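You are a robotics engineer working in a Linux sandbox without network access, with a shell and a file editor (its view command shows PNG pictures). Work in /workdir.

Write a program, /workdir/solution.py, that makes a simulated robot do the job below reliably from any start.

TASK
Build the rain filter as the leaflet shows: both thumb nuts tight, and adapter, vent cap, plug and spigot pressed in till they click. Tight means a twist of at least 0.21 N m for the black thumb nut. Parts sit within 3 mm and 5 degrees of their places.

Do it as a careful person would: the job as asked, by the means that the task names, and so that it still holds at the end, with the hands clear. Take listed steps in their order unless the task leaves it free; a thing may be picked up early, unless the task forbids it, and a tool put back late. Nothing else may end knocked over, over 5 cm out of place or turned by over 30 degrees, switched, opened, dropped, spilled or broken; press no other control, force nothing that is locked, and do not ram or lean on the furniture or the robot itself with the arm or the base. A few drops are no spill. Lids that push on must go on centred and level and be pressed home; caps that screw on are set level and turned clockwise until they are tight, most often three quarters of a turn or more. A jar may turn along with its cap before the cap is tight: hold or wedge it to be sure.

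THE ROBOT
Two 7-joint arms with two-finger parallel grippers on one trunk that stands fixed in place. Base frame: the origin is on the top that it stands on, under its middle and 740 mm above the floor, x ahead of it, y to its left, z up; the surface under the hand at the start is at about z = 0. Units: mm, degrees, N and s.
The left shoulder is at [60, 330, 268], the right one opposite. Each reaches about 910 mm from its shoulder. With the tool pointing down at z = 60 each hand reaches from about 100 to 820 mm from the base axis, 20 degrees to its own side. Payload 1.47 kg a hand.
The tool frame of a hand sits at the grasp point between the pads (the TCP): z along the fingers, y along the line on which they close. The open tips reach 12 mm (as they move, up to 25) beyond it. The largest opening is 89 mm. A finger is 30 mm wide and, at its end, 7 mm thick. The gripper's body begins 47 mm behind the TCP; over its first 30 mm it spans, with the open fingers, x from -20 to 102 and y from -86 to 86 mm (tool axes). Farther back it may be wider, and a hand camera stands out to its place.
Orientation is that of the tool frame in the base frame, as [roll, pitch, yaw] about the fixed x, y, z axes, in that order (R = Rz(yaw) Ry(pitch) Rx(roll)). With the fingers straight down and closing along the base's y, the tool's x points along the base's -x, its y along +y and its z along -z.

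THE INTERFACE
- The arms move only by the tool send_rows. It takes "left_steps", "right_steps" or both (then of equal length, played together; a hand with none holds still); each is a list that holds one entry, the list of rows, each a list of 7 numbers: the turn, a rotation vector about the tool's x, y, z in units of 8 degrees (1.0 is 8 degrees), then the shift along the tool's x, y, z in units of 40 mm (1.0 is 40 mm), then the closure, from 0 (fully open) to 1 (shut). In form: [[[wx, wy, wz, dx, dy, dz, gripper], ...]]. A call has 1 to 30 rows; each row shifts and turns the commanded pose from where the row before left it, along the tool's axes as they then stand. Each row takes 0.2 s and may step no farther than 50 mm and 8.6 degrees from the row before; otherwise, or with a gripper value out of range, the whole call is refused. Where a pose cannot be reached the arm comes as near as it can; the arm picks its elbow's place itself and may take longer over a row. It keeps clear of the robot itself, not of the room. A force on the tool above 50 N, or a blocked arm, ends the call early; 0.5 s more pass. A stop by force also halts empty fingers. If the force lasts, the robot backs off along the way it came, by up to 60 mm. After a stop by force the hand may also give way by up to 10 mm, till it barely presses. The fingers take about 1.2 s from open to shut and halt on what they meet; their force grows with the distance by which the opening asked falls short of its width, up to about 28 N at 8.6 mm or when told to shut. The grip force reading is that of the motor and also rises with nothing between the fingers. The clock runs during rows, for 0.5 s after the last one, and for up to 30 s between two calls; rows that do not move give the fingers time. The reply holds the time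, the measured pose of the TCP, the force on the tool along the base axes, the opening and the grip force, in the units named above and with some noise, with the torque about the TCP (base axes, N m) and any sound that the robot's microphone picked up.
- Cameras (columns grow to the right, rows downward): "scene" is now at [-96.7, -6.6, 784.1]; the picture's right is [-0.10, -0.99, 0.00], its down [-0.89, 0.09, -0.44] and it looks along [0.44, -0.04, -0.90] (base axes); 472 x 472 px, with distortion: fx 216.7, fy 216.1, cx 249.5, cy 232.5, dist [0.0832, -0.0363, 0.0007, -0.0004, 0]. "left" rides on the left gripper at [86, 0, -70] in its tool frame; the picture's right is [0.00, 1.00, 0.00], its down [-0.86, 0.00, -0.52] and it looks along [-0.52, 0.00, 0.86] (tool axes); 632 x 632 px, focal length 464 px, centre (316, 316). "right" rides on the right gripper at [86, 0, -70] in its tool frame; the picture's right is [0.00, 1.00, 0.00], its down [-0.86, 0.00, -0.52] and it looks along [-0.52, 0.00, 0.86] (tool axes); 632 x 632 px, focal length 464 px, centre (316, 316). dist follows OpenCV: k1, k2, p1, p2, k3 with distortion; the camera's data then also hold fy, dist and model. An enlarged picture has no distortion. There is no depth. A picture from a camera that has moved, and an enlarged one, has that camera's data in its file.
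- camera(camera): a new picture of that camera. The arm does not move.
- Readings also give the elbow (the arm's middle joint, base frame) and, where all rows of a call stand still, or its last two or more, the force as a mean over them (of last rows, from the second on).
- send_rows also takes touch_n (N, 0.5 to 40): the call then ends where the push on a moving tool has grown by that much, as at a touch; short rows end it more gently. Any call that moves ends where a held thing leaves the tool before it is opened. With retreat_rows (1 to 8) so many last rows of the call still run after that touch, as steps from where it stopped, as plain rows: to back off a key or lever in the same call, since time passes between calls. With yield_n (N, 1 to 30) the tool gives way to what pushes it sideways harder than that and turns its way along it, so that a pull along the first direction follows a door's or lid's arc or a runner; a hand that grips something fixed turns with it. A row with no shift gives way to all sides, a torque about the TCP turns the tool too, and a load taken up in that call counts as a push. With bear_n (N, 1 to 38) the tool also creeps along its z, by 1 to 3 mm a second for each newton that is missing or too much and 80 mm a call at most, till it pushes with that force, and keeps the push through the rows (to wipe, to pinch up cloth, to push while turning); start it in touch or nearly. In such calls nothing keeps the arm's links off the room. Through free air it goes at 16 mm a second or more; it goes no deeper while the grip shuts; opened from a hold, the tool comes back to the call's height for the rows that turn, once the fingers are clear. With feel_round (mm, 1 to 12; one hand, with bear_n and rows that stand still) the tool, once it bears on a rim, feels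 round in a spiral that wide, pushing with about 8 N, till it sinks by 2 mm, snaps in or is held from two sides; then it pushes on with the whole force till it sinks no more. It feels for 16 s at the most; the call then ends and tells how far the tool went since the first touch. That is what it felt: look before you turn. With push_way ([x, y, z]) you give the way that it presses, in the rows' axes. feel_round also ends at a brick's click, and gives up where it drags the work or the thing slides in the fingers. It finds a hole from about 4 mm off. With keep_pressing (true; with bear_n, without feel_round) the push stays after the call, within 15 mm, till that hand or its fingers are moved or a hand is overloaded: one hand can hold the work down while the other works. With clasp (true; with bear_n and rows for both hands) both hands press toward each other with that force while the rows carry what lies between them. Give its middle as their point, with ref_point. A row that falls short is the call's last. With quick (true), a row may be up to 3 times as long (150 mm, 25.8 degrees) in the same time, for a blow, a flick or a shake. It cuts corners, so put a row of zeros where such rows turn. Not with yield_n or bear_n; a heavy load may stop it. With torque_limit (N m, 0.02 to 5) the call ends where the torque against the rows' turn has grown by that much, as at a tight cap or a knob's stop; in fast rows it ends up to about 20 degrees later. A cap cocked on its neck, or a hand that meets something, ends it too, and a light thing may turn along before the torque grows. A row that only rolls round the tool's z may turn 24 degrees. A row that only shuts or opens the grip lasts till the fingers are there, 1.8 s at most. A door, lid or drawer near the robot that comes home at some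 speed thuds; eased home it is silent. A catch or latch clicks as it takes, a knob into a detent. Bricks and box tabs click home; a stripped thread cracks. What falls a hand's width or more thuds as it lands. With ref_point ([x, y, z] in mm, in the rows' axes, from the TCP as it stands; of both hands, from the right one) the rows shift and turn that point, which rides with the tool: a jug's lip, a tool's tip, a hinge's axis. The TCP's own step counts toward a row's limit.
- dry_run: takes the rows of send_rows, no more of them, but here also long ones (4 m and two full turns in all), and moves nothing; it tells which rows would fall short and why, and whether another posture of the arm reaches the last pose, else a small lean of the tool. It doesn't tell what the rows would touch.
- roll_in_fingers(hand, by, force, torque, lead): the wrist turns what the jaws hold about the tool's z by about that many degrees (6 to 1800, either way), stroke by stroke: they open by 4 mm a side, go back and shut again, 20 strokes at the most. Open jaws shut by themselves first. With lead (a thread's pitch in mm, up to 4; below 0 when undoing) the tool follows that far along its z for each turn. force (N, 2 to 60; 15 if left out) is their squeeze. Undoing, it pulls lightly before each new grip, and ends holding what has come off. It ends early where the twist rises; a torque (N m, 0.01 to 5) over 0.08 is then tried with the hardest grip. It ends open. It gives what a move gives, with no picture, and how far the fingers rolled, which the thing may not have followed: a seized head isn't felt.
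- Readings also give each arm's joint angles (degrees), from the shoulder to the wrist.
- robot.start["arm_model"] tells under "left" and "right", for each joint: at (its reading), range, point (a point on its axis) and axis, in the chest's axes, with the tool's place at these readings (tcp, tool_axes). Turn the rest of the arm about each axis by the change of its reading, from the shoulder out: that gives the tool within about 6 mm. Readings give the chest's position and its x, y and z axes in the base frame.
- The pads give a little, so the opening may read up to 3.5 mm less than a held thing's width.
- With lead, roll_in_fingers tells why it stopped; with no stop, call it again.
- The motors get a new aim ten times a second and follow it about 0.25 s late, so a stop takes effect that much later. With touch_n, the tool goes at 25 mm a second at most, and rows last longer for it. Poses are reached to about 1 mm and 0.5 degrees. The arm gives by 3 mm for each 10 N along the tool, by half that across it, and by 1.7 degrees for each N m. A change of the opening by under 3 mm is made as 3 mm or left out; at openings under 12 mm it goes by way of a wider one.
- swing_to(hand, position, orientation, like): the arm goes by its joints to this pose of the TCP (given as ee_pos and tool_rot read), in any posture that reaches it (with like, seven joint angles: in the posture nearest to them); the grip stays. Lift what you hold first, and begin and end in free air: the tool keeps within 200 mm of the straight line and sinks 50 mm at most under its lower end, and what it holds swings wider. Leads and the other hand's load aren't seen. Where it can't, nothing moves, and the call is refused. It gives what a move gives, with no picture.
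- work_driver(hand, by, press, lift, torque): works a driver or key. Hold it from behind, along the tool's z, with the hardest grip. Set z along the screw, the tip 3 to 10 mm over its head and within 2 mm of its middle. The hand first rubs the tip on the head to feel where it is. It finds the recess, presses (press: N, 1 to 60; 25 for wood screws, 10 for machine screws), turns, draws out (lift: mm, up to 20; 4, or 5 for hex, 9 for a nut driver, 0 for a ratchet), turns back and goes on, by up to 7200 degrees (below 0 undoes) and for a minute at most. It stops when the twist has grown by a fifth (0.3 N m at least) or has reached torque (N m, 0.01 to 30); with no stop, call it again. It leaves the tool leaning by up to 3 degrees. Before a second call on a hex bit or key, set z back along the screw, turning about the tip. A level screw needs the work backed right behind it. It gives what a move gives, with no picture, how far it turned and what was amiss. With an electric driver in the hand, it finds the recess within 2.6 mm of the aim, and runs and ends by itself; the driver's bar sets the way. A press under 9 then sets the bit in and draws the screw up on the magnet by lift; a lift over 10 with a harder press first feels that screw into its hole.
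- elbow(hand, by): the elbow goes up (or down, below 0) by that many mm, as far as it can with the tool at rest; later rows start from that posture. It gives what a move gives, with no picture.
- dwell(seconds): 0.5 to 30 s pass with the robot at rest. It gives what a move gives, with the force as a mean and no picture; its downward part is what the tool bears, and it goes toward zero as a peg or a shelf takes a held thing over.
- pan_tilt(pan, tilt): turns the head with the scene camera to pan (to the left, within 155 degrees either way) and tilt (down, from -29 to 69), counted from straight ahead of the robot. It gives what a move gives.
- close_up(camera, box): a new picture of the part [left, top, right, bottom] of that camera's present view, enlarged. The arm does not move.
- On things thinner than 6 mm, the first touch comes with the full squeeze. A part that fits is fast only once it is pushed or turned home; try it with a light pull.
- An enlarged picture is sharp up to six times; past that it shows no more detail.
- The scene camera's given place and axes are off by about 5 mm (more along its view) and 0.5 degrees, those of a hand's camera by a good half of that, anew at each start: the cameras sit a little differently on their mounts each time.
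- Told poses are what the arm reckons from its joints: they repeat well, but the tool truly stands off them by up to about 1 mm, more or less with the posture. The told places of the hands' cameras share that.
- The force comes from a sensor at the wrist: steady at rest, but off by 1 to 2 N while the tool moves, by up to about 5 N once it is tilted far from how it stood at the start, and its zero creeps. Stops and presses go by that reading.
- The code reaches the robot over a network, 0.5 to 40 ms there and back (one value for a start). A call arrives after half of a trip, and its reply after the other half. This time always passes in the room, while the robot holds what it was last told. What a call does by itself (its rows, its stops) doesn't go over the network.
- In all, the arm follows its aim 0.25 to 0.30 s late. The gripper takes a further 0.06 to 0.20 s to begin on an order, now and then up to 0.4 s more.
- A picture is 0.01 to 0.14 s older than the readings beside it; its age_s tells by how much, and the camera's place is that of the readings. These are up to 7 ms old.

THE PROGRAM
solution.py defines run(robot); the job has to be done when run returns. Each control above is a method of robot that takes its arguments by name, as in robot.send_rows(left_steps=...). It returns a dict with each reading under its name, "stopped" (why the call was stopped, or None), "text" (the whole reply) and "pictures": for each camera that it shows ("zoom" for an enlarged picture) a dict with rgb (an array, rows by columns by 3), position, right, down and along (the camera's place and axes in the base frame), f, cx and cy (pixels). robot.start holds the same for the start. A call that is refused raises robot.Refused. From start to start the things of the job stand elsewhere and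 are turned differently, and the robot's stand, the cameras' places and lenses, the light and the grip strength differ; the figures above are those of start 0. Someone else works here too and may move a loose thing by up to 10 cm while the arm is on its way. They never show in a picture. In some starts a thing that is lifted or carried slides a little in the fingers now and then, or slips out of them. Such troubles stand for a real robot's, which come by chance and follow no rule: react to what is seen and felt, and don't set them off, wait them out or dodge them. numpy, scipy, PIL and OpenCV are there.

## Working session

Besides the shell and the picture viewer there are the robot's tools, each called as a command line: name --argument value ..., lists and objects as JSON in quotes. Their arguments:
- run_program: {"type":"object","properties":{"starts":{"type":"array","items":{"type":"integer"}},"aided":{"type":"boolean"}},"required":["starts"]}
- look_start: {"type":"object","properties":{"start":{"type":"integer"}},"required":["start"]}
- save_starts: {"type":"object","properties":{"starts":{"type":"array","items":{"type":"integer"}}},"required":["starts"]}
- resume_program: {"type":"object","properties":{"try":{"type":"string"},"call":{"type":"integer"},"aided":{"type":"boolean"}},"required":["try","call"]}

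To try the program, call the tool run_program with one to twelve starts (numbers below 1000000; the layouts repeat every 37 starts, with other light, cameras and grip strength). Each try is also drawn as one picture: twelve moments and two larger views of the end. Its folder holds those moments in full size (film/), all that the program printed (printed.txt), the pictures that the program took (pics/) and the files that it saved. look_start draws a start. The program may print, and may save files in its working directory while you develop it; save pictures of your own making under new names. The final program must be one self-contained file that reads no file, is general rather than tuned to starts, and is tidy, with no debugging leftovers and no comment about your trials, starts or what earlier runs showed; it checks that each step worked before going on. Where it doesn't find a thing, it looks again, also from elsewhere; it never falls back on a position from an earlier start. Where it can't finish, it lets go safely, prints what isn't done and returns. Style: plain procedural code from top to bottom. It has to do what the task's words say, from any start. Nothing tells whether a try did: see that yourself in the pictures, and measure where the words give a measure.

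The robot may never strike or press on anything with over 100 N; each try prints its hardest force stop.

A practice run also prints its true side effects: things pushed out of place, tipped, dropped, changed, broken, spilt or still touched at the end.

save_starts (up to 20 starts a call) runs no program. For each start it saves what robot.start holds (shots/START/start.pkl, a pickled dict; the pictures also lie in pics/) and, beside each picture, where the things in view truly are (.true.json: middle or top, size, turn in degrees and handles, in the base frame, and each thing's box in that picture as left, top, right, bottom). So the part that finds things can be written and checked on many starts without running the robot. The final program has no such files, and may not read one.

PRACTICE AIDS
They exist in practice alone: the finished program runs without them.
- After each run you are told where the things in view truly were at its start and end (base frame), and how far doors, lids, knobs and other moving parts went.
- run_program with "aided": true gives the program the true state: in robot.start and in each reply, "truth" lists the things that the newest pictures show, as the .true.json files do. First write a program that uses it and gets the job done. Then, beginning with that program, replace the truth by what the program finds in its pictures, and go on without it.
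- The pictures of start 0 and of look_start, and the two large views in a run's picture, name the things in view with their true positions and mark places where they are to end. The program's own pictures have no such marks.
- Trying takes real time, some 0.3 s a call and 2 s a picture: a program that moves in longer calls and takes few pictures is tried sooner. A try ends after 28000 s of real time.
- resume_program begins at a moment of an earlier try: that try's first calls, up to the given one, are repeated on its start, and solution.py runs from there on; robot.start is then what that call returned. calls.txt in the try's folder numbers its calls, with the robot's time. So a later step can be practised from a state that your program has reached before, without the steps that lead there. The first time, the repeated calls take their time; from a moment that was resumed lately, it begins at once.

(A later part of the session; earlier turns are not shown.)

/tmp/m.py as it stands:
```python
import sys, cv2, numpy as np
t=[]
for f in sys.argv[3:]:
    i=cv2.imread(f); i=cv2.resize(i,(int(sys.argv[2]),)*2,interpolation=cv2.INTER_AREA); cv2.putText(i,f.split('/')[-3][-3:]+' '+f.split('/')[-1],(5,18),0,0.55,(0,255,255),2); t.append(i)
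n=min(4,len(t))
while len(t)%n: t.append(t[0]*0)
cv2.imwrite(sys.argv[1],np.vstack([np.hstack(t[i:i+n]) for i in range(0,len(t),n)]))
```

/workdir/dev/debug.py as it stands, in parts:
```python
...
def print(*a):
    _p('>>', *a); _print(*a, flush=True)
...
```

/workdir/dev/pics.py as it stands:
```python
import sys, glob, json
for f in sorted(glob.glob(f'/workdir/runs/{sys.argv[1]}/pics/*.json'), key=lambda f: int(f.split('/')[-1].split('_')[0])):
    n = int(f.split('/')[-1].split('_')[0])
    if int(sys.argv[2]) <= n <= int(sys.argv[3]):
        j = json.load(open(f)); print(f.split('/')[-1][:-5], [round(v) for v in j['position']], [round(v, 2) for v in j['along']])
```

View /tmp/a.png

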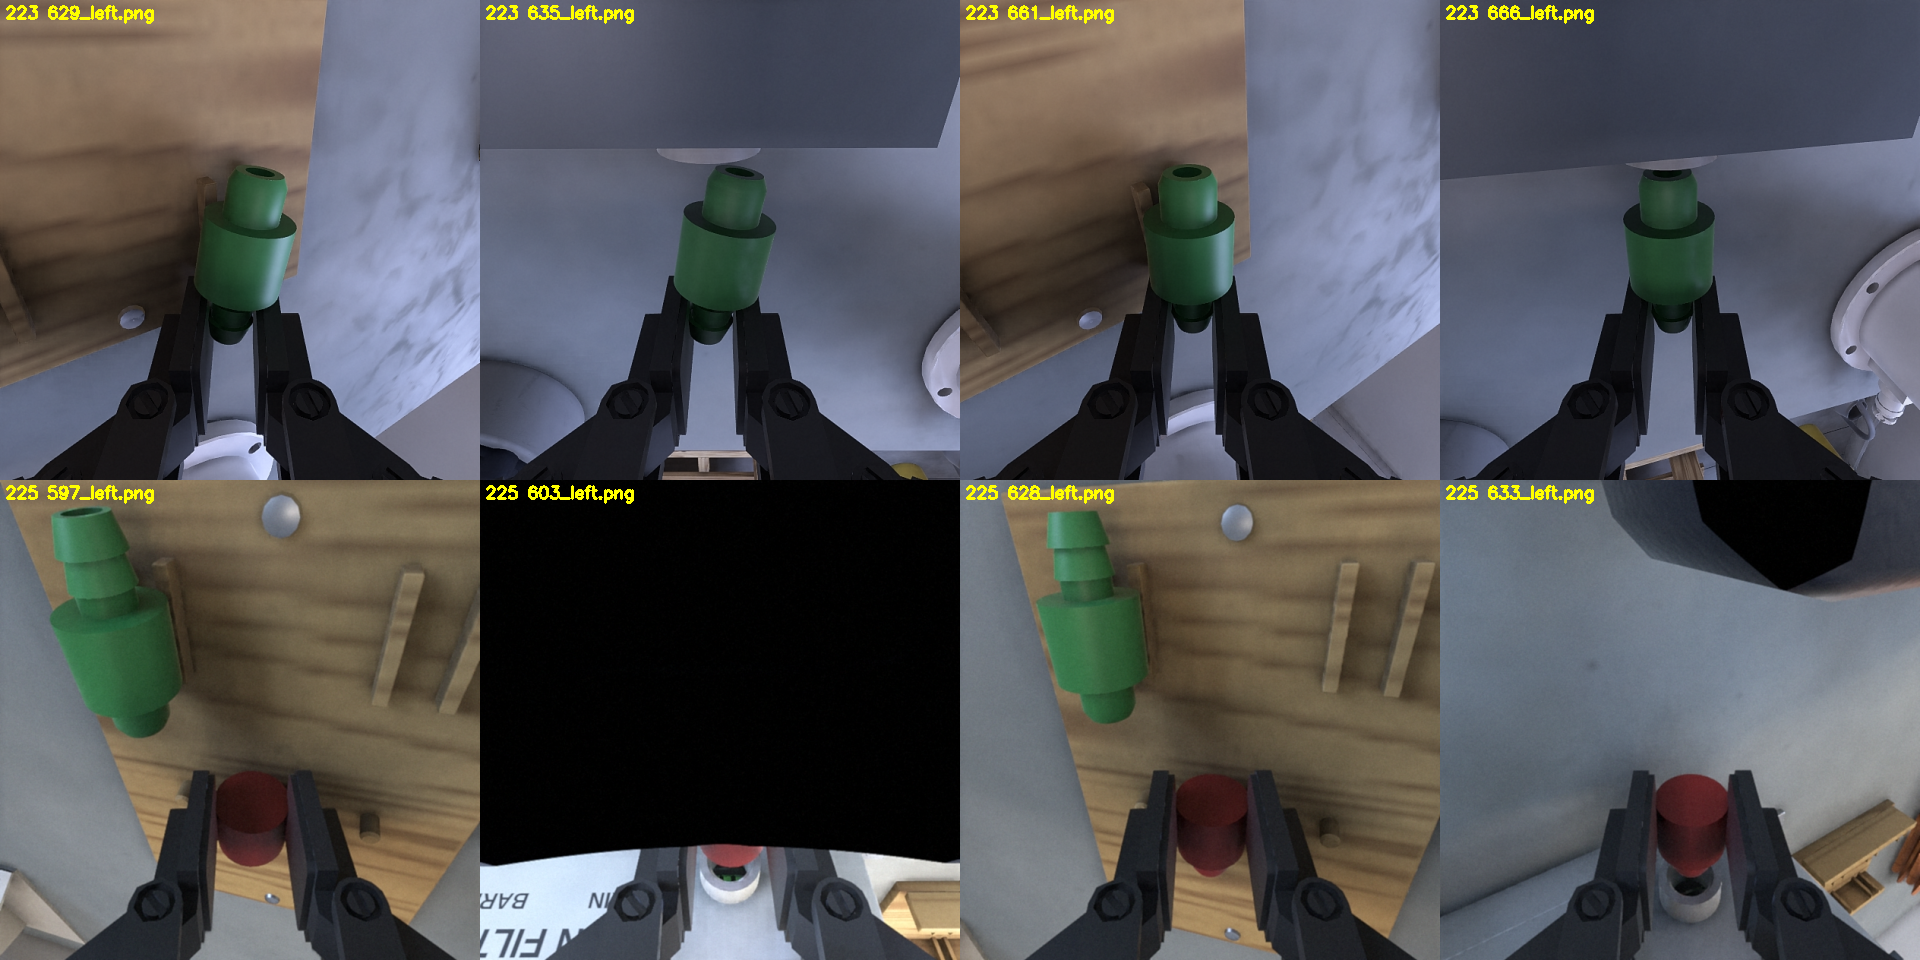

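run_program --starts '[233,234,235,236,237,238,239,240,241,242,243,244]'

```text
start 233: the program ran to its end; ended at 816 s after 551 calls; force stops 0; side effects: none; picture: runs/050_start233/film.png
truly, at the start (base frame, mm): weir plate middle [365.0, 400.0, 44.0], turned -90.0 degrees; coarse screen middle [365.0, 358.0, 44.0], turned -90.0 degrees; fine screen middle [365.0, 442.0, 44.0], turned -90.0 degrees; leaf basket middle [462.0, 411.0, 36.0], turned -178.0 degrees; float ball middle [442.0, -149.0, 18.0], turned -174.0 degrees; filter lid middle [390.0, 140.0, 64.0], turned -90.0 degrees; black thumb nut middle [132.0, 61.0, 8.0], turned 158.0 degrees; black thumb nut middle [354.0, -68.0, 16.0], turned 1.0 degrees; downspout adapter middle [482.0, 300.0, 22.0], turned 72.0 degrees; vent cap middle [144.0, -169.0, 10.0], turned 147.0 degrees; drain plug middle [303.0, -116.0, 21.0], turned -91.0 degrees; hose spigot middle [233.0, -164.0, 25.0], turned -90.0 degrees; folded crew t-shirt middle [358.0, 688.0, 29.0], turned -89.0 degrees; filter leaflet middle [646.0, 147.0, 133.0], turned -89.0 degrees; folded crew t-shirt middle [365.0, 691.0, 9.0], turned -91.0 degrees
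truly, at the end (base frame, mm): leaf basket middle [260.0, 212.0, 56.0], turned 108.0 degrees; filter lid middle [260.0, 139.0, 109.0], turned -90.0 degrees; black thumb nut middle [260.0, 2.0, 108.0], turned 136.0 degrees; black thumb nut middle [260.0, 278.0, 108.0], turned 28.0 degrees; downspout adapter middle [260.0, 211.0, 124.0], turned 90.0 degrees; vent cap middle [260.0, 57.0, 110.0], turned 162.0 degrees; drain plug middle [194.0, 212.0, 42.0], turned -90.0 degrees; hose spigot middle [185.0, 58.0, 60.0], turned -90.0 degrees
the rain filter is built

start 234: the program ran to its end; ended at 945 s after 622 calls; force stops 0; side effects: none; picture: runs/050_start234/film.png
truly, at the start (base frame, mm): weir plate middle [365.0, 250.0, 44.0], turned -90.0 degrees; coarse screen middle [365.0, 208.0, 44.0], turned -90.0 degrees; fine screen middle [365.0, 292.0, 44.0], turned -90.0 degrees; leaf basket middle [478.0, 212.0, 36.0], turned 98.0 degrees; float ball middle [283.0, -190.0, 18.0], turned 177.0 degrees; filter lid middle [390.0, -10.0, 64.0], turned -90.0 degrees; black thumb nut middle [66.0, -152.0, 8.0], turned 157.0 degrees; black thumb nut middle [439.0, -176.0, 8.0], turned 0.0 degrees; downspout adapter middle [203.0, 189.0, 22.0], turned -64.0 degrees; vent cap middle [479.0, -311.0, 10.0], turned -118.0 degrees; drain plug middle [311.0, -284.0, 21.0], turned 117.0 degrees; hose spigot middle [263.0, -314.0, 21.0], turned -98.0 degrees; filter leaflet middle [644.0, -16.0, 133.0], turned -91.0 degrees
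truly, at the end (base frame, mm): leaf basket middle [260.0, 62.0, 56.0], turned 108.0 degrees; filter lid middle [261.0, -10.0, 109.0], turned -90.0 degrees; black thumb nut middle [260.0, -148.0, 108.0], turned 118.0 degrees; black thumb nut middle [260.0, 128.0, 108.0], turned -11.0 degrees; downspout adapter middle [261.0, 62.0, 124.0], turned -90.0 degrees; vent cap middle [261.0, -92.0, 110.0], turned -72.0 degrees; drain plug middle [194.0, 62.0, 42.0], turned 90.0 degrees; hose spigot middle [185.0, -92.0, 60.0], turned -90.0 degrees
plug: it lies otherwise than it seemed to
the rain filter is built

start 235: the program ran to its end; ended at 991 s after 676 calls; force stops 0; side effects: none; picture: runs/050_start235/film.png
truly, at the start (base frame, mm): weir plate middle [365.0, 300.0, 44.0], turned -90.0 degrees; coarse screen middle [365.0, 258.0, 44.0], turned -90.0 degrees; fine screen middle [365.0, 342.0, 44.0], turned -90.0 degrees; leaf basket middle [484.0, 326.0, 36.0], turned -83.0 degrees; float ball middle [490.0, -23.0, 18.0], turned -43.0 degrees; filter lid middle [390.0, 40.0, 64.0], turned -90.0 degrees; black thumb nut middle [361.0, -245.0, 16.0], turned 167.0 degrees; black thumb nut middle [162.0, -55.0, 8.0], turned -132.0 degrees; downspout adapter middle [102.0, 188.0, 22.0], turned 174.0 degrees; vent cap middle [185.0, -279.0, 10.0], turned -127.0 degrees; drain plug middle [308.0, -211.0, 21.0], turned -102.0 degrees; hose spigot middle [288.0, -263.0, 22.0], turned -97.0 degrees; filter leaflet middle [630.0, 15.0, 133.0], turned -89.0 degrees
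truly, at the end (base frame, mm): leaf basket middle [260.0, 112.0, 56.0], turned -140.0 degrees; filter lid middle [260.0, 40.0, 109.0], turned -90.0 degrees; black thumb nut middle [260.0, 178.0, 108.0], turned 165.0 degrees; black thumb nut middle [260.0, -98.0, 108.0], turned -50.0 degrees; downspout adapter middle [260.0, 112.0, 124.0], turned -90.0 degrees; vent cap middle [259.0, -42.0, 110.0], turned 171.0 degrees; drain plug middle [194.0, 112.0, 42.0], turned -90.0 degrees; hose spigot middle [185.0, -42.0, 60.0], turned -90.0 degrees
weir plate: it has slid in the fingers
the rain filter is built

start 236: the program ran to its end; ended at 877 s after 581 calls; force stops 0; side effects: none; picture: runs/050_start236/film.png
truly, at the start (base frame, mm): weir plate middle [365.0, 200.0, 44.0], turned -90.0 degrees; coarse screen middle [365.0, 158.0, 44.0], turned -90.0 degrees; fine screen middle [365.0, 242.0, 44.0], turned -90.0 degrees; leaf basket middle [97.0, -7.0, 36.0], turned -75.0 degrees; float ball middle [459.0, -246.0, 18.0], turned 167.0 degrees; filter lid middle [390.0, -60.0, 64.0], turned -90.0 degrees; black thumb nut middle [164.0, -198.0, 8.0], turned 4.0 degrees; black thumb nut middle [496.0, -338.0, 8.0], turned -81.0 degrees; downspout adapter middle [480.0, 3.0, 22.0], turned -108.0 degrees; vent cap middle [214.0, -215.0, 10.0], turned 102.0 degrees; drain plug middle [350.0, -319.0, 21.0], turned -59.0 degrees; hose spigot middle [262.0, -330.0, 21.0], turned -85.0 degrees; filter leaflet middle [644.0, -60.0, 133.0], turned -90.0 degrees
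truly, at the end (base frame, mm): leaf basket middle [260.0, 13.0, 56.0], turned -14.0 degrees; filter lid middle [260.0, -61.0, 109.0], turned -90.0 degrees; black thumb nut middle [260.0, 78.0, 108.0], turned 89.0 degrees; black thumb nut middle [260.0, -198.0, 108.0], turned -86.0 degrees; downspout adapter middle [260.0, 11.0, 124.0], turned -90.0 degrees; vent cap middle [260.0, -143.0, 110.0], turned 102.0 degrees; drain plug middle [194.0, 12.0, 42.0], turned -90.0 degrees; hose spigot middle [185.0, -142.0, 60.0], turned -90.0 degrees
plug: it does not go in
the rain filter is built

start 237: the program ran to its end; ended at 1091 s after 705 calls; force stops 0; side effects: none; picture: runs/050_start237/film.png
truly, at the start (base frame, mm): weir plate middle [365.0, 300.0, 44.0], turned -90.0 degrees; coarse screen middle [365.0, 258.0, 44.0], turned -90.0 degrees; fine screen middle [365.0, 342.0, 44.0], turned -90.0 degrees; leaf basket middle [85.0, 144.0, 36.0], turned 6.0 degrees; float ball middle [145.0, -140.0, 18.0], turned -67.0 degrees; filter lid middle [390.0, 40.0, 64.0], turned -90.0 degrees; black thumb nut middle [348.0, -244.0, 16.0], turned 65.0 degrees; black thumb nut middle [49.0, -145.0, 8.0], turned -67.0 degrees; downspout adapter middle [217.0, 350.0, 22.0], turned -67.0 degrees; vent cap middle [354.0, -108.0, 10.0], turned -175.0 degrees; drain plug middle [243.0, -192.0, 25.0], turned -90.0 degrees; hose spigot middle [263.0, -235.0, 21.0], turned -85.0 degrees; filter leaflet middle [611.0, 46.0, 133.0], turned -94.0 degrees; folded crew t-shirt middle [358.0, 588.0, 29.0], turned -89.0 degrees; folded crew t-shirt middle [365.0, 591.0, 9.0], turned -91.0 degrees
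truly, at the end (base frame, mm): leaf basket middle [261.0, 113.0, 56.0], turned 6.0 degrees; filter lid middle [260.0, 40.0, 109.0], turned -90.0 degrees; black thumb nut middle [260.0, 178.0, 108.0], turned 53.0 degrees; black thumb nut middle [260.0, -98.0, 108.0], turned -60.0 degrees; downspout adapter middle [260.0, 112.0, 124.0], turned -90.0 degrees; vent cap middle [260.0, -42.0, 110.0], turned -175.0 degrees; drain plug middle [194.0, 112.0, 42.0], turned -90.0 degrees; hose spigot middle [185.0, -42.0, 60.0], turned -90.0 degrees
fine screen: it has slid in the fingers
second nut: the hand was stopped: stopped in row 5 (left hand): the held thing left the tool; the commanded pose is now the measured one
second nut: the fingers met something on the way to it
second nut: the fingers met something on the way to it
the rain filter is built

start 238: the program ran to its end; ended at 3402 s after 1653 calls; force stops 0; side effects: none; picture: runs/050_start238/film.png
truly, at the start (base frame, mm): weir plate middle [365.0, 700.0, 44.0], turned -90.0 degrees; coarse screen middle [365.0, 658.0, 44.0], turned -90.0 degrees; fine screen middle [365.0, 742.0, 44.0], turned -90.0 degrees; leaf basket middle [57.0, 610.0, 36.0], turned -15.0 degrees; float ball middle [476.0, 376.0, 18.0], turned -4.0 degrees; filter lid middle [390.0, 440.0, 64.0], turned -90.0 degrees; black thumb nut middle [76.0, 101.0, 8.0], turned 128.0 degrees; black thumb nut middle [466.0, 171.0, 8.0], turned 86.0 degrees; downspout adapter middle [247.0, 683.0, 22.0], turned -152.0 degrees; vent cap middle [311.0, 49.0, 10.0], turned -140.0 degrees; drain plug middle [306.0, 167.0, 21.0], turned -95.0 degrees; hose spigot middle [239.0, 168.0, 21.0], turned -95.0 degrees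; brass thumb nut middle [250.0, -185.0, 113.0], turned -90.0 degrees; cracked roller middle [245.0, -50.0, 20.0], turned -90.0 degrees; steel roller middle [250.0, -185.0, 78.0], turned 90.0 degrees; nylon roller middle [250.0, -185.0, 44.0], turned 90.0 degrees
truly, at the end (base frame, mm): filter lid middle [261.0, 440.0, 109.0], turned -90.0 degrees; black thumb nut middle [367.0, -121.0, 8.0], turned 104.0 degrees; downspout adapter middle [247.0, 683.0, 22.0], turned -152.0 degrees; vent cap middle [311.0, 49.0, 10.0], turned -140.0 degrees; drain plug middle [306.0, 167.0, 21.0], turned -95.0 degrees; hose spigot middle [239.0, 168.0, 21.0], turned -95.0 degrees
lid: it does not go in
lid: it does not go in
lid: it does not go in
lid: this grip does not suit its place
lid: it lies otherwise than it seemed to
first nut: it has slid in the fingers
second nut: the right arm was stopped: stopped (right hand): the held thing left the tool; the commanded pose is now the measured one
second nut: no free way for the left arm
second nut: it is not where it was
trying another view: no free way for the left arm
second nut: no free way for the right arm
trying another view: no free way for the left arm
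second nut: it is nowhere to be seen
second nut: it is not where it was
second nut: no free way for the right arm
second nut: no free way for the right arm
second nut: it is not where it was
second nut: no hand reaches it
second nut: it is not where it was
second nut: no free way for the left arm
trying another view: no free way for the left arm
trying another view: no free way for the left arm
trying another view: no free way for the left arm
second nut: it is not where it was
second nut: it is not where it was
giving up: the second nut could not be fitted
not done: second nut, adapter, vent cap, plug, spigot

start 239: the program ran to its end; ended at 884 s after 597 calls; force stops 0; side effects: none; picture: runs/050_start239/film.png
truly, at the start (base frame, mm): weir plate middle [365.0, 200.0, 44.0], turned -90.0 degrees; coarse screen middle [365.0, 158.0, 44.0], turned -90.0 degrees; fine screen middle [365.0, 242.0, 44.0], turned -90.0 degrees; leaf basket middle [265.0, 238.0, 36.0], turned 164.0 degrees; float ball middle [172.0, -204.0, 18.0], turned -48.0 degrees; filter lid middle [390.0, -60.0, 64.0], turned -90.0 degrees; black thumb nut middle [487.0, -267.0, 8.0], turned -76.0 degrees; black thumb nut middle [360.0, -331.0, 16.0], turned 55.0 degrees; downspout adapter middle [162.0, 250.0, 22.0], turned -63.0 degrees; vent cap middle [376.0, -472.0, 10.0], turned 26.0 degrees; drain plug middle [243.0, -292.0, 25.0], turned -90.0 degrees; hose spigot middle [253.0, -331.0, 21.0], turned -94.0 degrees; filter leaflet middle [603.0, 30.0, 133.0], turned -84.0 degrees; cracked roller middle [245.0, -550.0, 20.0], turned -90.0 degrees
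truly, at the end (base frame, mm): leaf basket middle [261.0, 12.0, 56.0], turned 159.0 degrees; filter lid middle [259.0, -61.0, 109.0], turned -90.0 degrees; black thumb nut middle [260.0, -198.0, 108.0], turned -101.0 degrees; black thumb nut middle [260.0, 78.0, 108.0], turned 60.0 degrees; downspout adapter middle [259.0, 11.0, 124.0], turned 90.0 degrees; vent cap middle [259.0, -143.0, 110.0], turned 100.0 degrees; drain plug middle [194.0, 12.0, 42.0], turned -90.0 degrees; hose spigot middle [185.0, -142.0, 60.0], turned -90.0 degrees
the rain filter is built

start 240: the program ran to its end; ended at 990 s after 666 calls; force stops 0; side effects: none; picture: runs/050_start240/film.png
truly, at the start (base frame, mm): weir plate middle [365.0, 200.0, 44.0], turned -90.0 degrees; coarse screen middle [365.0, 158.0, 44.0], turned -90.0 degrees; fine screen middle [365.0, 242.0, 44.0], turned -90.0 degrees; leaf basket middle [155.0, -23.0, 36.0], turned -73.0 degrees; float ball middle [209.0, -238.0, 18.0], turned 7.0 degrees; filter lid middle [390.0, -60.0, 64.0], turned -90.0 degrees; black thumb nut middle [464.0, -288.0, 8.0], turned 160.0 degrees; black thumb nut middle [349.0, -265.0, 16.0], turned -29.0 degrees; downspout adapter middle [15.0, 142.0, 22.0], turned -148.0 degrees; vent cap middle [259.0, -449.0, 10.0], turned -157.0 degrees; drain plug middle [263.0, -311.0, 21.0], turned -75.0 degrees; hose spigot middle [233.0, -364.0, 25.0], turned -90.0 degrees; filter leaflet middle [577.0, -12.0, 133.0], turned -89.0 degrees; cracked roller middle [245.0, -550.0, 20.0], turned -90.0 degrees; brass thumb nut middle [250.0, -685.0, 113.0], turned -90.0 degrees; steel roller middle [250.0, -685.0, 78.0], turned 90.0 degrees
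truly, at the end (base frame, mm): leaf basket middle [260.0, 11.0, 56.0], turned -119.0 degrees; filter lid middle [260.0, -61.0, 109.0], turned -90.0 degrees; black thumb nut middle [260.0, -198.0, 108.0], turned 166.0 degrees; black thumb nut middle [260.0, 78.0, 108.0], turned -47.0 degrees; downspout adapter middle [260.0, 11.0, 124.0], turned 90.0 degrees; vent cap middle [259.0, -143.0, 110.0], turned -62.0 degrees; drain plug middle [194.0, 12.0, 42.0], turned -90.0 degrees; hose spigot middle [185.0, -142.0, 60.0], turned -90.0 degrees
basket: it does not sit in its place
ball: it has slid in the fingers
the rain filter is built

start 241: the program ran to its end; ended at 1253 s after 812 calls; force stops 1, the hardest at 78 N; side effects: none; picture: runs/050_start241/film.png
truly, at the start (base frame, mm): weir plate middle [365.0, 400.0, 44.0], turned -90.0 degrees; coarse screen middle [365.0, 358.0, 44.0], turned -90.0 degrees; fine screen middle [365.0, 442.0, 44.0], turned -90.0 degrees; leaf basket middle [121.0, 107.0, 36.0], turned 174.0 degrees; float ball middle [459.0, 181.0, 18.0], turned 143.0 degrees; filter lid middle [390.0, 140.0, 64.0], turned -90.0 degrees; black thumb nut middle [399.0, -193.0, 16.0], turned 86.0 degrees; black thumb nut middle [478.0, -35.0, 8.0], turned 50.0 degrees; downspout adapter middle [184.0, 407.0, 22.0], turned -61.0 degrees; vent cap middle [246.0, -32.0, 13.0], turned 46.0 degrees; drain plug middle [244.0, -115.0, 21.0], turned -85.0 degrees; hose spigot middle [233.0, -164.0, 25.0], turned -90.0 degrees; filter leaflet middle [628.0, 102.0, 133.0], turned -92.0 degrees
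truly, at the end (base frame, mm): leaf basket middle [260.0, 213.0, 56.0], turned 158.0 degrees; filter lid middle [261.0, 139.0, 109.0], turned -90.0 degrees; black thumb nut middle [260.0, 278.0, 108.0], turned -64.0 degrees; black thumb nut middle [260.0, 2.0, 108.0], turned -3.0 degrees; downspout adapter middle [261.0, 211.0, 124.0], turned -90.0 degrees; vent cap middle [261.0, 57.0, 110.0], turned 75.0 degrees; drain plug middle [194.0, 212.0, 42.0], turned -90.0 degrees; hose spigot middle [185.0, 58.0, 60.0], turned -90.0 degrees
first nut: the right arm was stopped: stopped (right hand): the held thing left the tool; the commanded pose is now the measured one
first nut: the hand was stopped: stopped in row 5 (left hand): the force on the tool passed its limit at 78 N (the readings are from after the stop); the commanded pose is now the measured one
first nut: this grip does not suit its place
spigot: the left arm was stopped: stopped (left hand): the held thing left the tool; the commanded pose is now the measured one
spigot: the left arm was stopped: stopped (left hand): the held thing left the tool; the commanded pose is now the measured one
the rain filter is built

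start 242: the program ran to its end; ended at 1031 s after 678 calls; force stops 0; side effects: none; picture: runs/050_start242/film.png
truly, at the start (base frame, mm): weir plate middle [365.0, 100.0, 44.0], turned -90.0 degrees; coarse screen middle [365.0, 58.0, 44.0], turned -90.0 degrees; fine screen middle [365.0, 142.0, 44.0], turned -90.0 degrees; leaf basket middle [137.0, -177.0, 36.0], turned -37.0 degrees; float ball middle [384.0, -547.0, 18.0], turned 76.0 degrees; filter lid middle [390.0, -160.0, 64.0], turned -90.0 degrees; black thumb nut middle [432.0, -351.0, 8.0], turned 103.0 degrees; black thumb nut middle [336.0, -454.0, 16.0], turned -107.0 degrees; downspout adapter middle [165.0, 103.0, 22.0], turned 82.0 degrees; vent cap middle [296.0, -386.0, 18.0], turned -178.0 degrees; drain plug middle [243.0, -392.0, 25.0], turned -90.0 degrees; hose spigot middle [268.0, -421.0, 21.0], turned 74.0 degrees; filter leaflet middle [603.0, -183.0, 133.0], turned -96.0 degrees
truly, at the end (base frame, mm): leaf basket middle [259.0, -88.0, 56.0], turned -23.0 degrees; filter lid middle [260.0, -160.0, 109.0], turned -90.0 degrees; black thumb nut middle [260.0, -298.0, 108.0], turned 61.0 degrees; black thumb nut middle [260.0, -22.0, 108.0], turned -58.0 degrees; downspout adapter middle [260.0, -88.0, 124.0], turned 90.0 degrees; vent cap middle [260.0, -242.0, 110.0], turned -163.0 degrees; drain plug middle [194.0, -88.0, 42.0], turned -90.0 degrees; hose spigot middle [185.0, -242.0, 60.0], turned 90.0 degrees
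coarse screen: it has slid in the fingers
fine screen: it has slid in the fingers
plug: it has slid in the fingers
plug: this grip does not suit its place
plug: it lies otherwise than it seemed to
the rain filter is built

start 243: the program ran to its end; ended at 1321 s after 844 calls; force stops 0; side effects: none; picture: runs/050_start243/film.png
truly, at the start (base frame, mm): weir plate middle [365.0, 150.0, 44.0], turned -90.0 degrees; coarse screen middle [365.0, 108.0, 44.0], turned -90.0 degrees; fine screen middle [365.0, 192.0, 44.0], turned -90.0 degrees; leaf basket middle [174.0, 69.0, 36.0], turned 29.0 degrees; float ball middle [482.0, -373.0, 18.0], turned -175.0 degrees; filter lid middle [390.0, -110.0, 64.0], turned -90.0 degrees; black thumb nut middle [345.0, -467.0, 8.0], turned -94.0 degrees; black thumb nut middle [139.0, -162.0, 8.0], turned 34.0 degrees; downspout adapter middle [476.0, 120.0, 22.0], turned 167.0 degrees; vent cap middle [314.0, -295.0, 13.0], turned -27.0 degrees; hose spigot middle [271.0, -402.0, 21.0], turned -65.0 degrees; filter leaflet middle [635.0, -59.0, 133.0], turned -92.0 degrees; cracked roller middle [245.0, -600.0, 20.0], turned -90.0 degrees
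truly, at the end (base frame, mm): leaf basket middle [260.0, -38.0, 56.0], turned 17.0 degrees; filter lid middle [259.0, -111.0, 109.0], turned -90.0 degrees; black thumb nut middle [260.0, -248.0, 108.0], turned -16.0 degrees; black thumb nut middle [260.0, 28.0, 108.0], turned 14.0 degrees; downspout adapter middle [259.0, -39.0, 124.0], turned -90.0 degrees; vent cap middle [259.0, -193.0, 110.0], turned -32.0 degrees; drain plug middle [194.0, -38.0, 42.0], turned -90.0 degrees; hose spigot middle [185.0, -192.0, 60.0], turned -90.0 degrees
basket: it lies otherwise than it seemed to
weir plate: it has slid in the fingers
weir plate: it has slid in the fingers
coarse screen: the right arm was stopped: stopped (right hand): the held thing left the tool; the commanded pose is now the measured one
coarse screen: it has slid in the fingers
coarse screen: it does not go in
coarse screen: it does not go in
coarse screen: it does not go in
coarse screen: it has slid in the fingers
coarse screen: it lies otherwise than it seemed to
the rain filter is built

start 244: the program ran to its end; ended at 941 s after 632 calls; force stops 0; side effects: none; picture: runs/050_start244/film.png
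truly, at the start (base frame, mm): weir plate middle [365.0, 300.0, 44.0], turned -90.0 degrees; coarse screen middle [365.0, 258.0, 44.0], turned -90.0 degrees; fine screen middle [365.0, 342.0, 44.0], turned -90.0 degrees; leaf basket middle [99.0, 146.0, 36.0], turned 101.0 degrees; float ball middle [244.0, -339.0, 18.0], turned -122.0 degrees; filter lid middle [390.0, 40.0, 64.0], turned -90.0 degrees; black thumb nut middle [148.0, -11.0, 8.0], turned -21.0 degrees; black thumb nut middle [74.0, -141.0, 8.0], turned -6.0 degrees; downspout adapter middle [477.0, 248.0, 22.0], turned -114.0 degrees; vent cap middle [161.0, -128.0, 10.0], turned 153.0 degrees; drain plug middle [245.0, -216.0, 21.0], turned -95.0 degrees; hose spigot middle [340.0, -171.0, 21.0], turned 59.0 degrees; filter leaflet middle [644.0, 40.0, 133.0], turned -90.0 degrees; folded crew t-shirt middle [359.0, 588.0, 29.0], turned -89.0 degrees
truly, at the end (base frame, mm): leaf basket middle [260.0, 112.0, 56.0], turned 101.0 degrees; filter lid middle [259.0, 40.0, 109.0], turned -90.0 degrees; black thumb nut middle [260.0, -98.0, 108.0], turned -136.0 degrees; black thumb nut middle [260.0, 178.0, 108.0], turned -26.0 degrees; downspout adapter middle [259.0, 112.0, 124.0], turned -90.0 degrees; vent cap middle [260.0, -42.0, 110.0], turned 167.0 degrees; drain plug middle [194.0, 112.0, 42.0], turned 90.0 degrees; hose spigot middle [185.0, -42.0, 60.0], turned 90.0 degrees
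basket: the fingers did not close on it
basket: it lies otherwise than it seemed to
plug: the hand was stopped: stopped in row 5 (left hand): the held thing left the tool; the commanded pose is now the measured one
the rain filter is built
```

```bash
cd /workdir; python3 dev/pics.py 050_start241 275 420 | tr '\n' ';'; echo; echo; python3 dev/pics.py 050_start238 250 640 | tr '\n' ';'
```

```text
281_left [389, 54, 152] [0.0, 0.51, -0.86];284_left [260, 54, 243] [0.0, 0.51, -0.86];287_left [261, 53, 224] [-0.0, 0.52, -0.86];297_left [261, 54, 257] [-0.0, 0.51, -0.86];309_right [484, -172, 166] [-0.5, -0.14, -0.86];311_right [483, -171, 131] [-0.5, -0.14, -0.86];314_right [482, -171, 106] [-0.5, -0.14, -0.86];321_right [406, 58, 333] [-0.17, 0.0, -0.99];324_right [238, 57, 287] [0.39, -0.12, -0.91];328_right [522, 175, 289] [-0.46, -0.45, -0.77];331_right [525, -59, 288] [-0.45, 0.46, -0.77];336_right [464, -101, 131] [-0.77, -0.11, -0.63];339_right [453, -104, 98] [-0.77, -0.11, -0.63];344_right [445, -105, 73] [-0.77, -0.12, -0.62];349_right [64, 56, 120] [0.68, -0.39, -0.62];352_right [65, 56, 98] [0.67, -0.39, -0.63];369_right [46, 67, 121] [0.68, -0.39, -0.62];371_right [56, 60, 90] [0.67, -0.39, -0.63];374_right [62, 54, 66] [0.68, -0.38, -0.63];379_right [82, 179, 122] [0.55, -0.55, -0.63];381_right [82, 180, 98] [0.55, -0.55, -0.62];404_left [65, 126, 160] [0.54, -0.15, -0.83];407_left [96, 118, 145] [0.53, -0.15, -0.83];415_left [118, 114, 134] [0.54, -0.16, -0.83];

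252_left [259, 529, 243] [0.0, -0.52, -0.86];256_left [260, 528, 224] [0.0, -0.52, -0.86];270_left [259, 528, 242] [0.0, -0.51, -0.86];273_left [259, 528, 224] [0.0, -0.51, -0.86];285_left [259, 528, 242] [0.0, -0.51, -0.86];287_left [259, 527, 224] [0.0, -0.51, -0.86];300_left [388, 528, 207] [0.01, -0.51, -0.86];302_left [387, 527, 184] [0.01, -0.51, -0.86];315_left [390, 355, 213] [-0.0, 0.51, -0.86];319_left [388, 562, 191] [0.01, -0.68, -0.73];321_left [388, 553, 157] [0.01, -0.68, -0.73];329_left [388, 549, 134] [0.01, -0.68, -0.73];332_left [259, 542, 224] [0.0, -0.68, -0.73];334_left [259, 542, 206] [0.0, -0.68, -0.73];339_left [260, 555, 238] [-0.0, -0.68, -0.73];343_left [548, 148, 160] [-0.5, 0.14, -0.86];345_left [549, 149, 124] [-0.5, 0.14, -0.85];350_left [549, 148, 99] [-0.5, 0.14, -0.85];356_left [321, 639, 242] [-0.37, -0.37, -0.85];358_left [304, 654, 236] [-0.26, -0.46, -0.85];360_left [304, 654, 215] [-0.26, -0.46, -0.85];371_left [303, 653, 262] [-0.26, -0.45, -0.85];379_left [303, 652, 238] [-0.26, -0.45, -0.86];432_left [218, 654, 261] [0.25, -0.45, -0.86];443_right [53, 186, 158] [0.13, -0.5, -0.86];445_right [54, 184, 123] [0.14, -0.49, -0.86];451_right [55, 186, 98] [0.13, -0.5, -0.86];459_right [278, 93, 332] [0.12, -0.12, -0.98];462_right [112, 93, 288] [0.6, -0.12, -0.79];466_right [395, 212, 288] [-0.46, -0.45, -0.77];469_right [395, -23, 287] [-0.46, 0.46, -0.76];479_left [490, 647, 400] [-0.12, 0.13, -0.98];482_left [295, 648, 400] [-0.12, 0.12, -0.98];485_left [102, 648, 400] [-0.17, 0.0, -0.98];488_left [173, 460, 387] [-0.3, -0.05, -0.95];491_left [295, 387, 399] [-0.12, 0.13, -0.98];494_left [492, 388, 400] [-0.17, 0.0, -0.98];497_left [491, 118, 400] [-0.12, 0.13, -0.98];501_left [293, 120, 400] [0.13, 0.12, -0.98];504_left [99, 122,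 400] [0.17, -0.0, -0.99];507_left [282, 319, 330] [0.12, 0.12, -0.99];511_left [197, 318, 318] [0.37, 0.12, -0.92];514_left [402, 433, 285] [-0.51, -0.33, -0.8];517_left [399, 200, 286] [-0.34, 0.51, -0.79];521_left [243, 562, 330] [0.12, -0.12, -0.99];524_left [76, 561, 285] [0.64, -0.0, -0.77];527_left [361, 676, 285] [-0.46, -0.45, -0.77];530_left [359, 441, 284] [-0.45, 0.46, -0.77];535_left [493, 849, 346] [-0.12, -0.6, -0.79];538_left [297, 850, 346] [-0.0, -0.64, -0.77];541_left [100, 851, 345] [0.12, -0.6, -0.79];544_left [99, 591, 345] [0.17, -0.49, -0.85];547_left [296, 591, 345] [0.0, -0.64, -0.77];550_left [492, 589, 346] [-0.13, -0.6, -0.79];553_left [491, 318, 347] [-0.13, -0.38, -0.91];556_left [293, 318, 347] [0.0, -0.34, -0.94];560_left [99, 225, 386] [0.17, -0.26, -0.95];565_left [366, -110, 330] [-0.12, 0.12, -0.98];568_left [198, -109, 284] [0.6, 0.12, -0.79];572_left [483, 6, 286] [-0.51, -0.33, -0.79];576_left [366, -275, 285] [-0.13, 0.6, -0.79];585_left [-109, -60, 186] [0.27, -0.06, -0.96];592_left [-5, -113, 319] [-0.01, 0.18, -0.98];601_left [-229, -57, 285] [0.49, 0.17, -0.85];609_left [103, 111, 232] [-0.47, -0.64, -0.61];612_left [51, -173, 286] [-0.33, 0.51, -0.79];617_left [490, 653, 400] [0.12, -0.12, -0.99];620_left [292, 652, 400] [0.18, -0.0, -0.98];623_left [98, 652, 400] [0.17, -0.0, -0.99];626_left [98, 495, 386] [0.18, -0.26, -0.95];629_left [295, 392, 400] [0.12, -0.12, -0.99];632_left [492, 388, 400] [-0.18, 0.0, -0.98];635_left [491, 118, 399] [-0.12, 0.13, -0.98];638_left [293, 120, 400] [0.12, 0.12, -0.98];
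```

View /workdir/runs/050_start238/film.png

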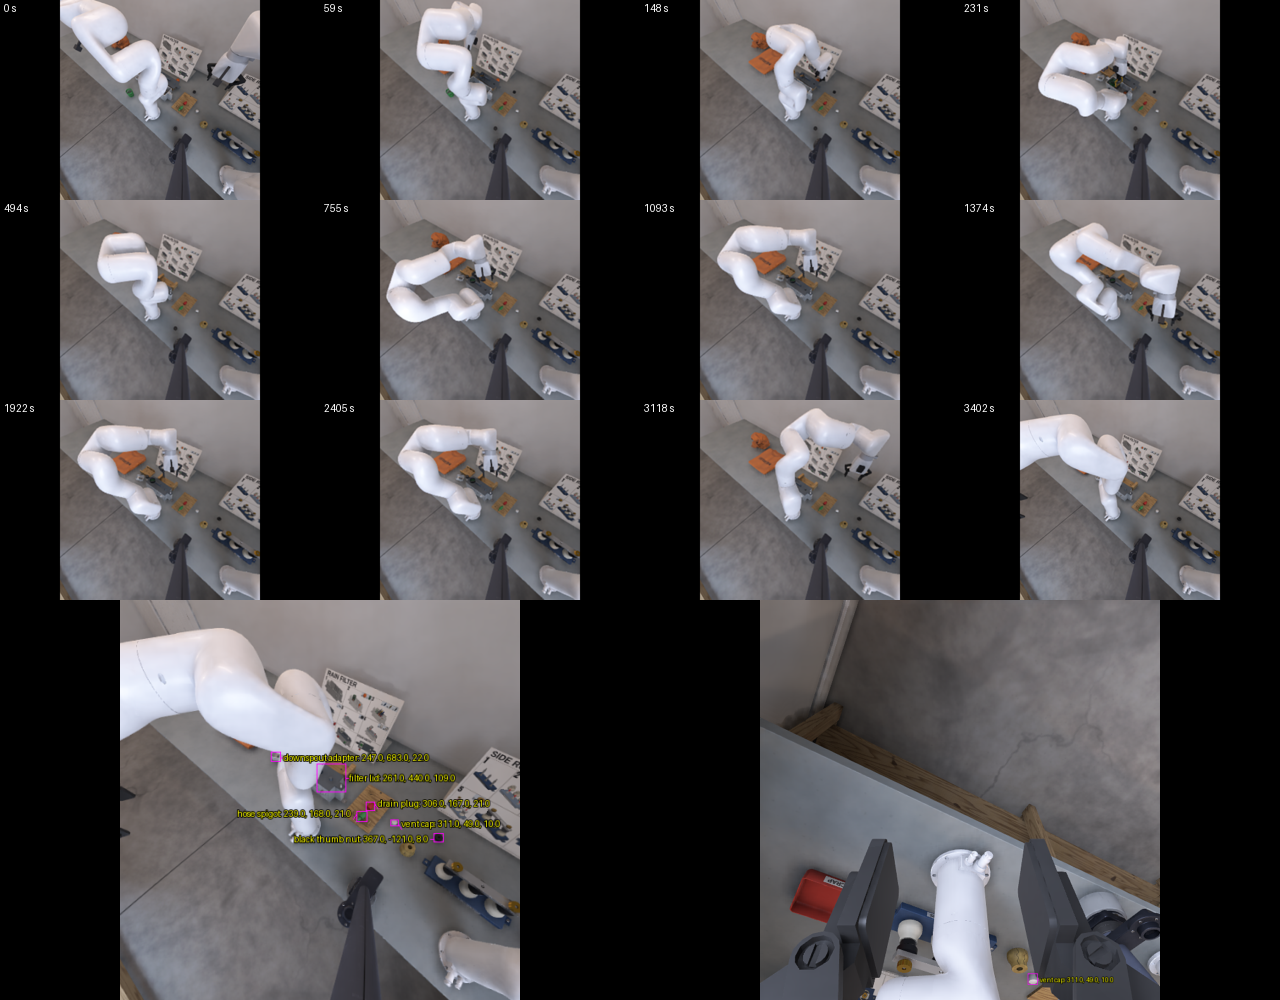

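```bash
cd /workdir && ls runs/050_start238/pics | grep png | sed -n '/^2[34]/p' | tr '\n' ' '; python3 /tmp/m.py /tmp/a.png 500 runs/050_start238/pics/{256,273,287,334}_left.png runs/050_start241/pics/{374,381}_right.png runs/050_start241/pics/{404,407}_left.png;  python3 dev/pics.py 050_start241 404 520 | tr '\n' ';'; sed -n 345,420p runs/050_start241/calls.txt | tr '\n' ';'
```

```text
235_left.png 238_left.png 240_left.png 248_left.png 404_left [65, 126, 160] [0.54, -0.15, -0.83];407_left [96, 118, 145] [0.53, -0.15, -0.83];415_left [118, 114, 134] [0.54, -0.16, -0.83];443_left [418, -67, 116] [0.42, 0.71, -0.57];445_left [418, -67, 93] [0.41, 0.72, -0.56];458_left [474, 28, 186] [0.05, 0.09, -0.99];463_left [466, 16, 155] [0.06, 0.09, -0.99];470_left [460, 7, 132] [0.06, 0.09, -0.99];474_left [261, 395, 112] [0.0, -0.99, 0.11];477_left [261, 395, 91] [-0.0, -0.99, 0.11];482_left [260, 450, 104] [0.01, -0.99, 0.1];493_right [238, 362, 238] [0.13, -0.5, -0.85];345 516.4 s send_rows;346 519.6 s send_rows;347 520.8 s send_rows;348 522.2 s send_rows;349 544.4 s swing_to;350 545.8 s swing_to;351 547.6 s swing_to;352 550.0 s swing_to;353 551.9 s swing_to;354 553.5 s swing_to;355 555.9 s swing_to;356 559.6 s swing_to;357 561.5 s swing_to;358 563.3 s swing_to;359 565.0 s swing_to;360 566.8 s swing_to;361 568.2 s swing_to;362 569.6 s swing_to;363 571.0 s send_rows;364 571.0 s camera;365 572.7 s send_rows;366 573.7 s send_rows;367 573.7 s camera;368 575.1 s send_rows;369 576.1 s send_rows;370 577.1 s send_rows;371 578.0 s send_rows;372 580.4 s send_rows;373 582.3 s send_rows;374 582.3 s camera;375 584.5 s send_rows;376 586.6 s swing_to;377 587.7 s send_rows;378 588.9 s send_rows;379 590.2 s send_rows;380 591.4 s send_rows;381 592.7 s send_rows;382 593.9 s send_rows;383 595.2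 s send_rows;384 597.4 s send_rows;385 600.2 s send_rows;386 602.0 s send_rows;387 603.6 s send_rows;388 605.7 s send_rows;389 608.1 s send_rows;390 609.7 s send_rows;391 611.0 s send_rows;392 613.0 s swing_to;393 614.6 s swing_to;394 616.2 s swing_to;395 618.3 s swing_to;396 620.7 s swing_to;397 620.8 s camera;398 622.7 s send_rows;399 622.7 s camera;400 624.5 s send_rows;401 625.5 s send_rows;402 626.6 s send_rows;403 629.6 s send_rows;404 630.6 s send_rows;405 633.0 s send_rows;406 640.3 s swing_to;407 641.8 s swing_to;408 643.0 s send_rows;409 644.7 s send_rows;410 645.7 s send_rows;411 645.7 s camera;412 647.0 s send_rows;413 648.0 s send_rows;414 648.9 s send_rows;415 649.9 s send_rows;416 649.9 s camera;417 651.3 s send_rows;418 652.2 s send_rows;419 653.2 s send_rows;420 654.2 s send_rows;
```

View /tmp/a.png

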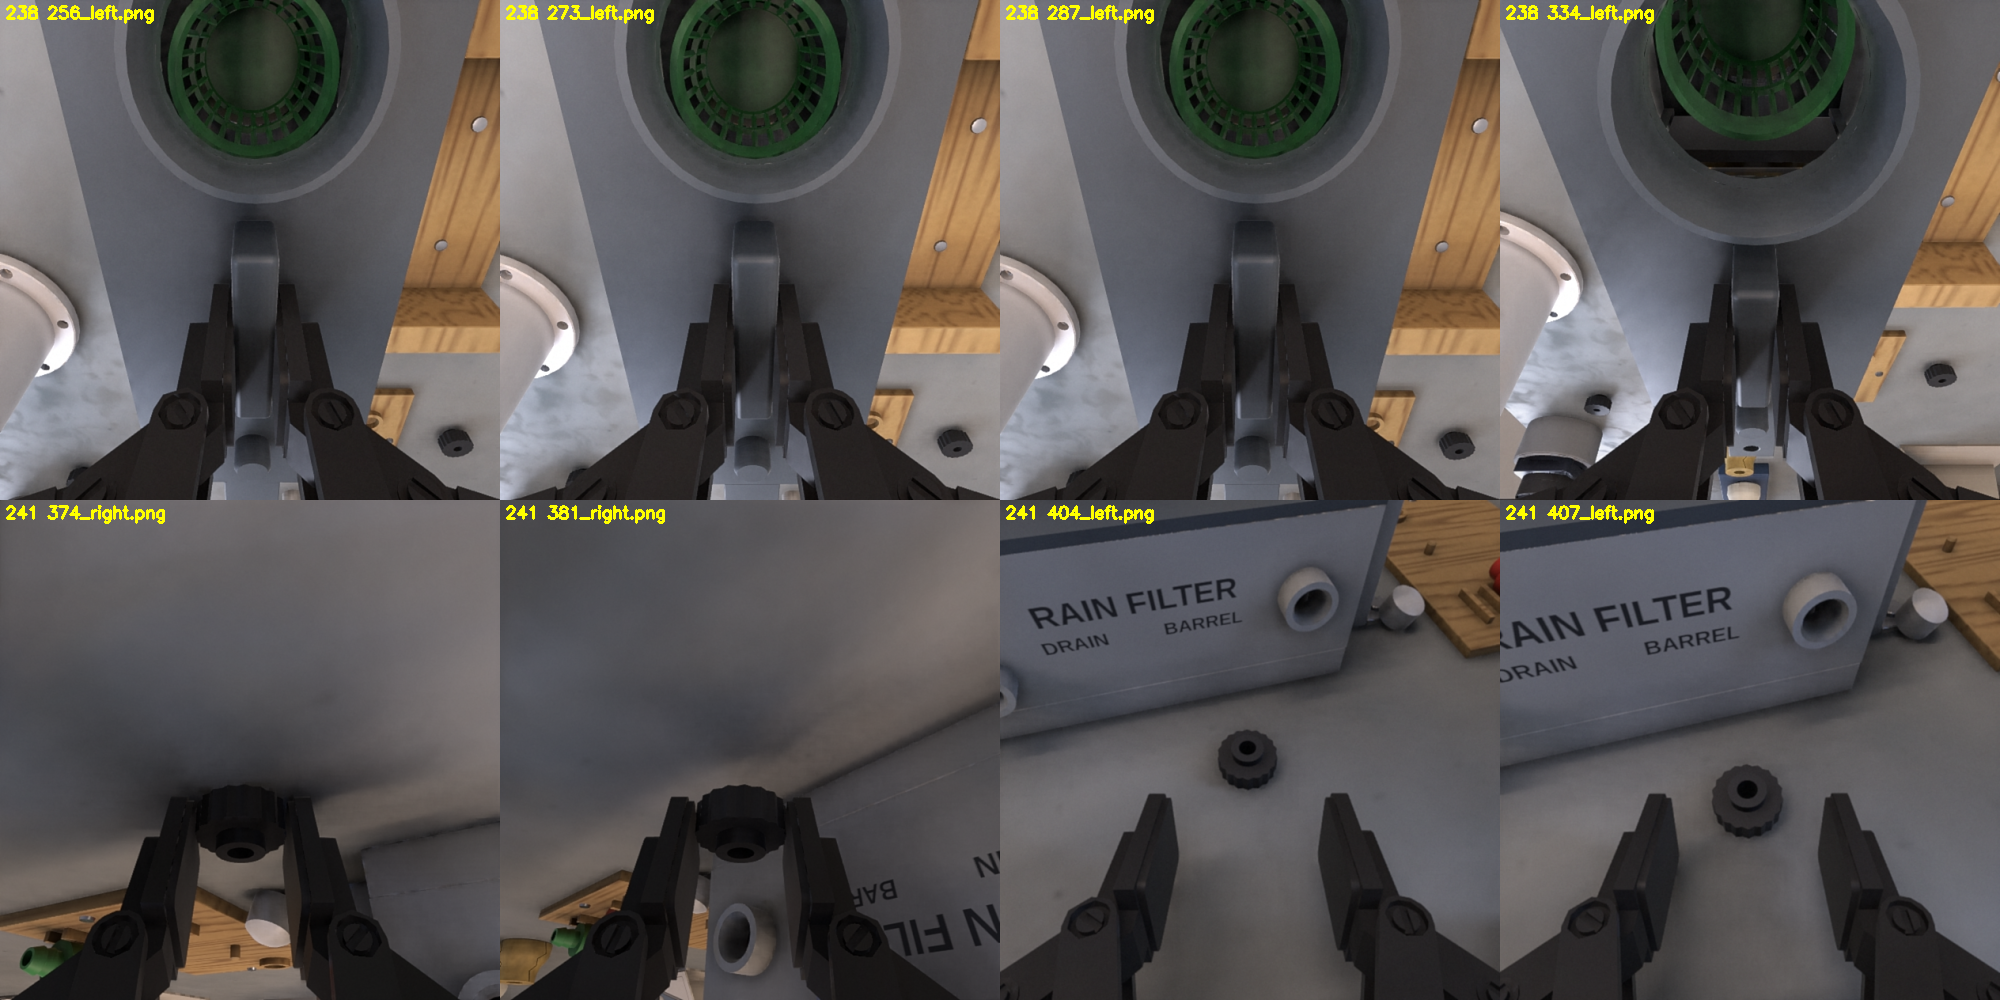

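```bash
cd /workdir && cat > solution.py <<'EOF'
def run(robot):
    s = robot.start
    print(s.get("text"))
    print({k: v for k, v in s.items() if k not in ("pictures", "text", "arm_model", "truth")})
    robot.camera(camera="scene"); robot.camera(camera="left")
EOF
```

```text
(no output)
```

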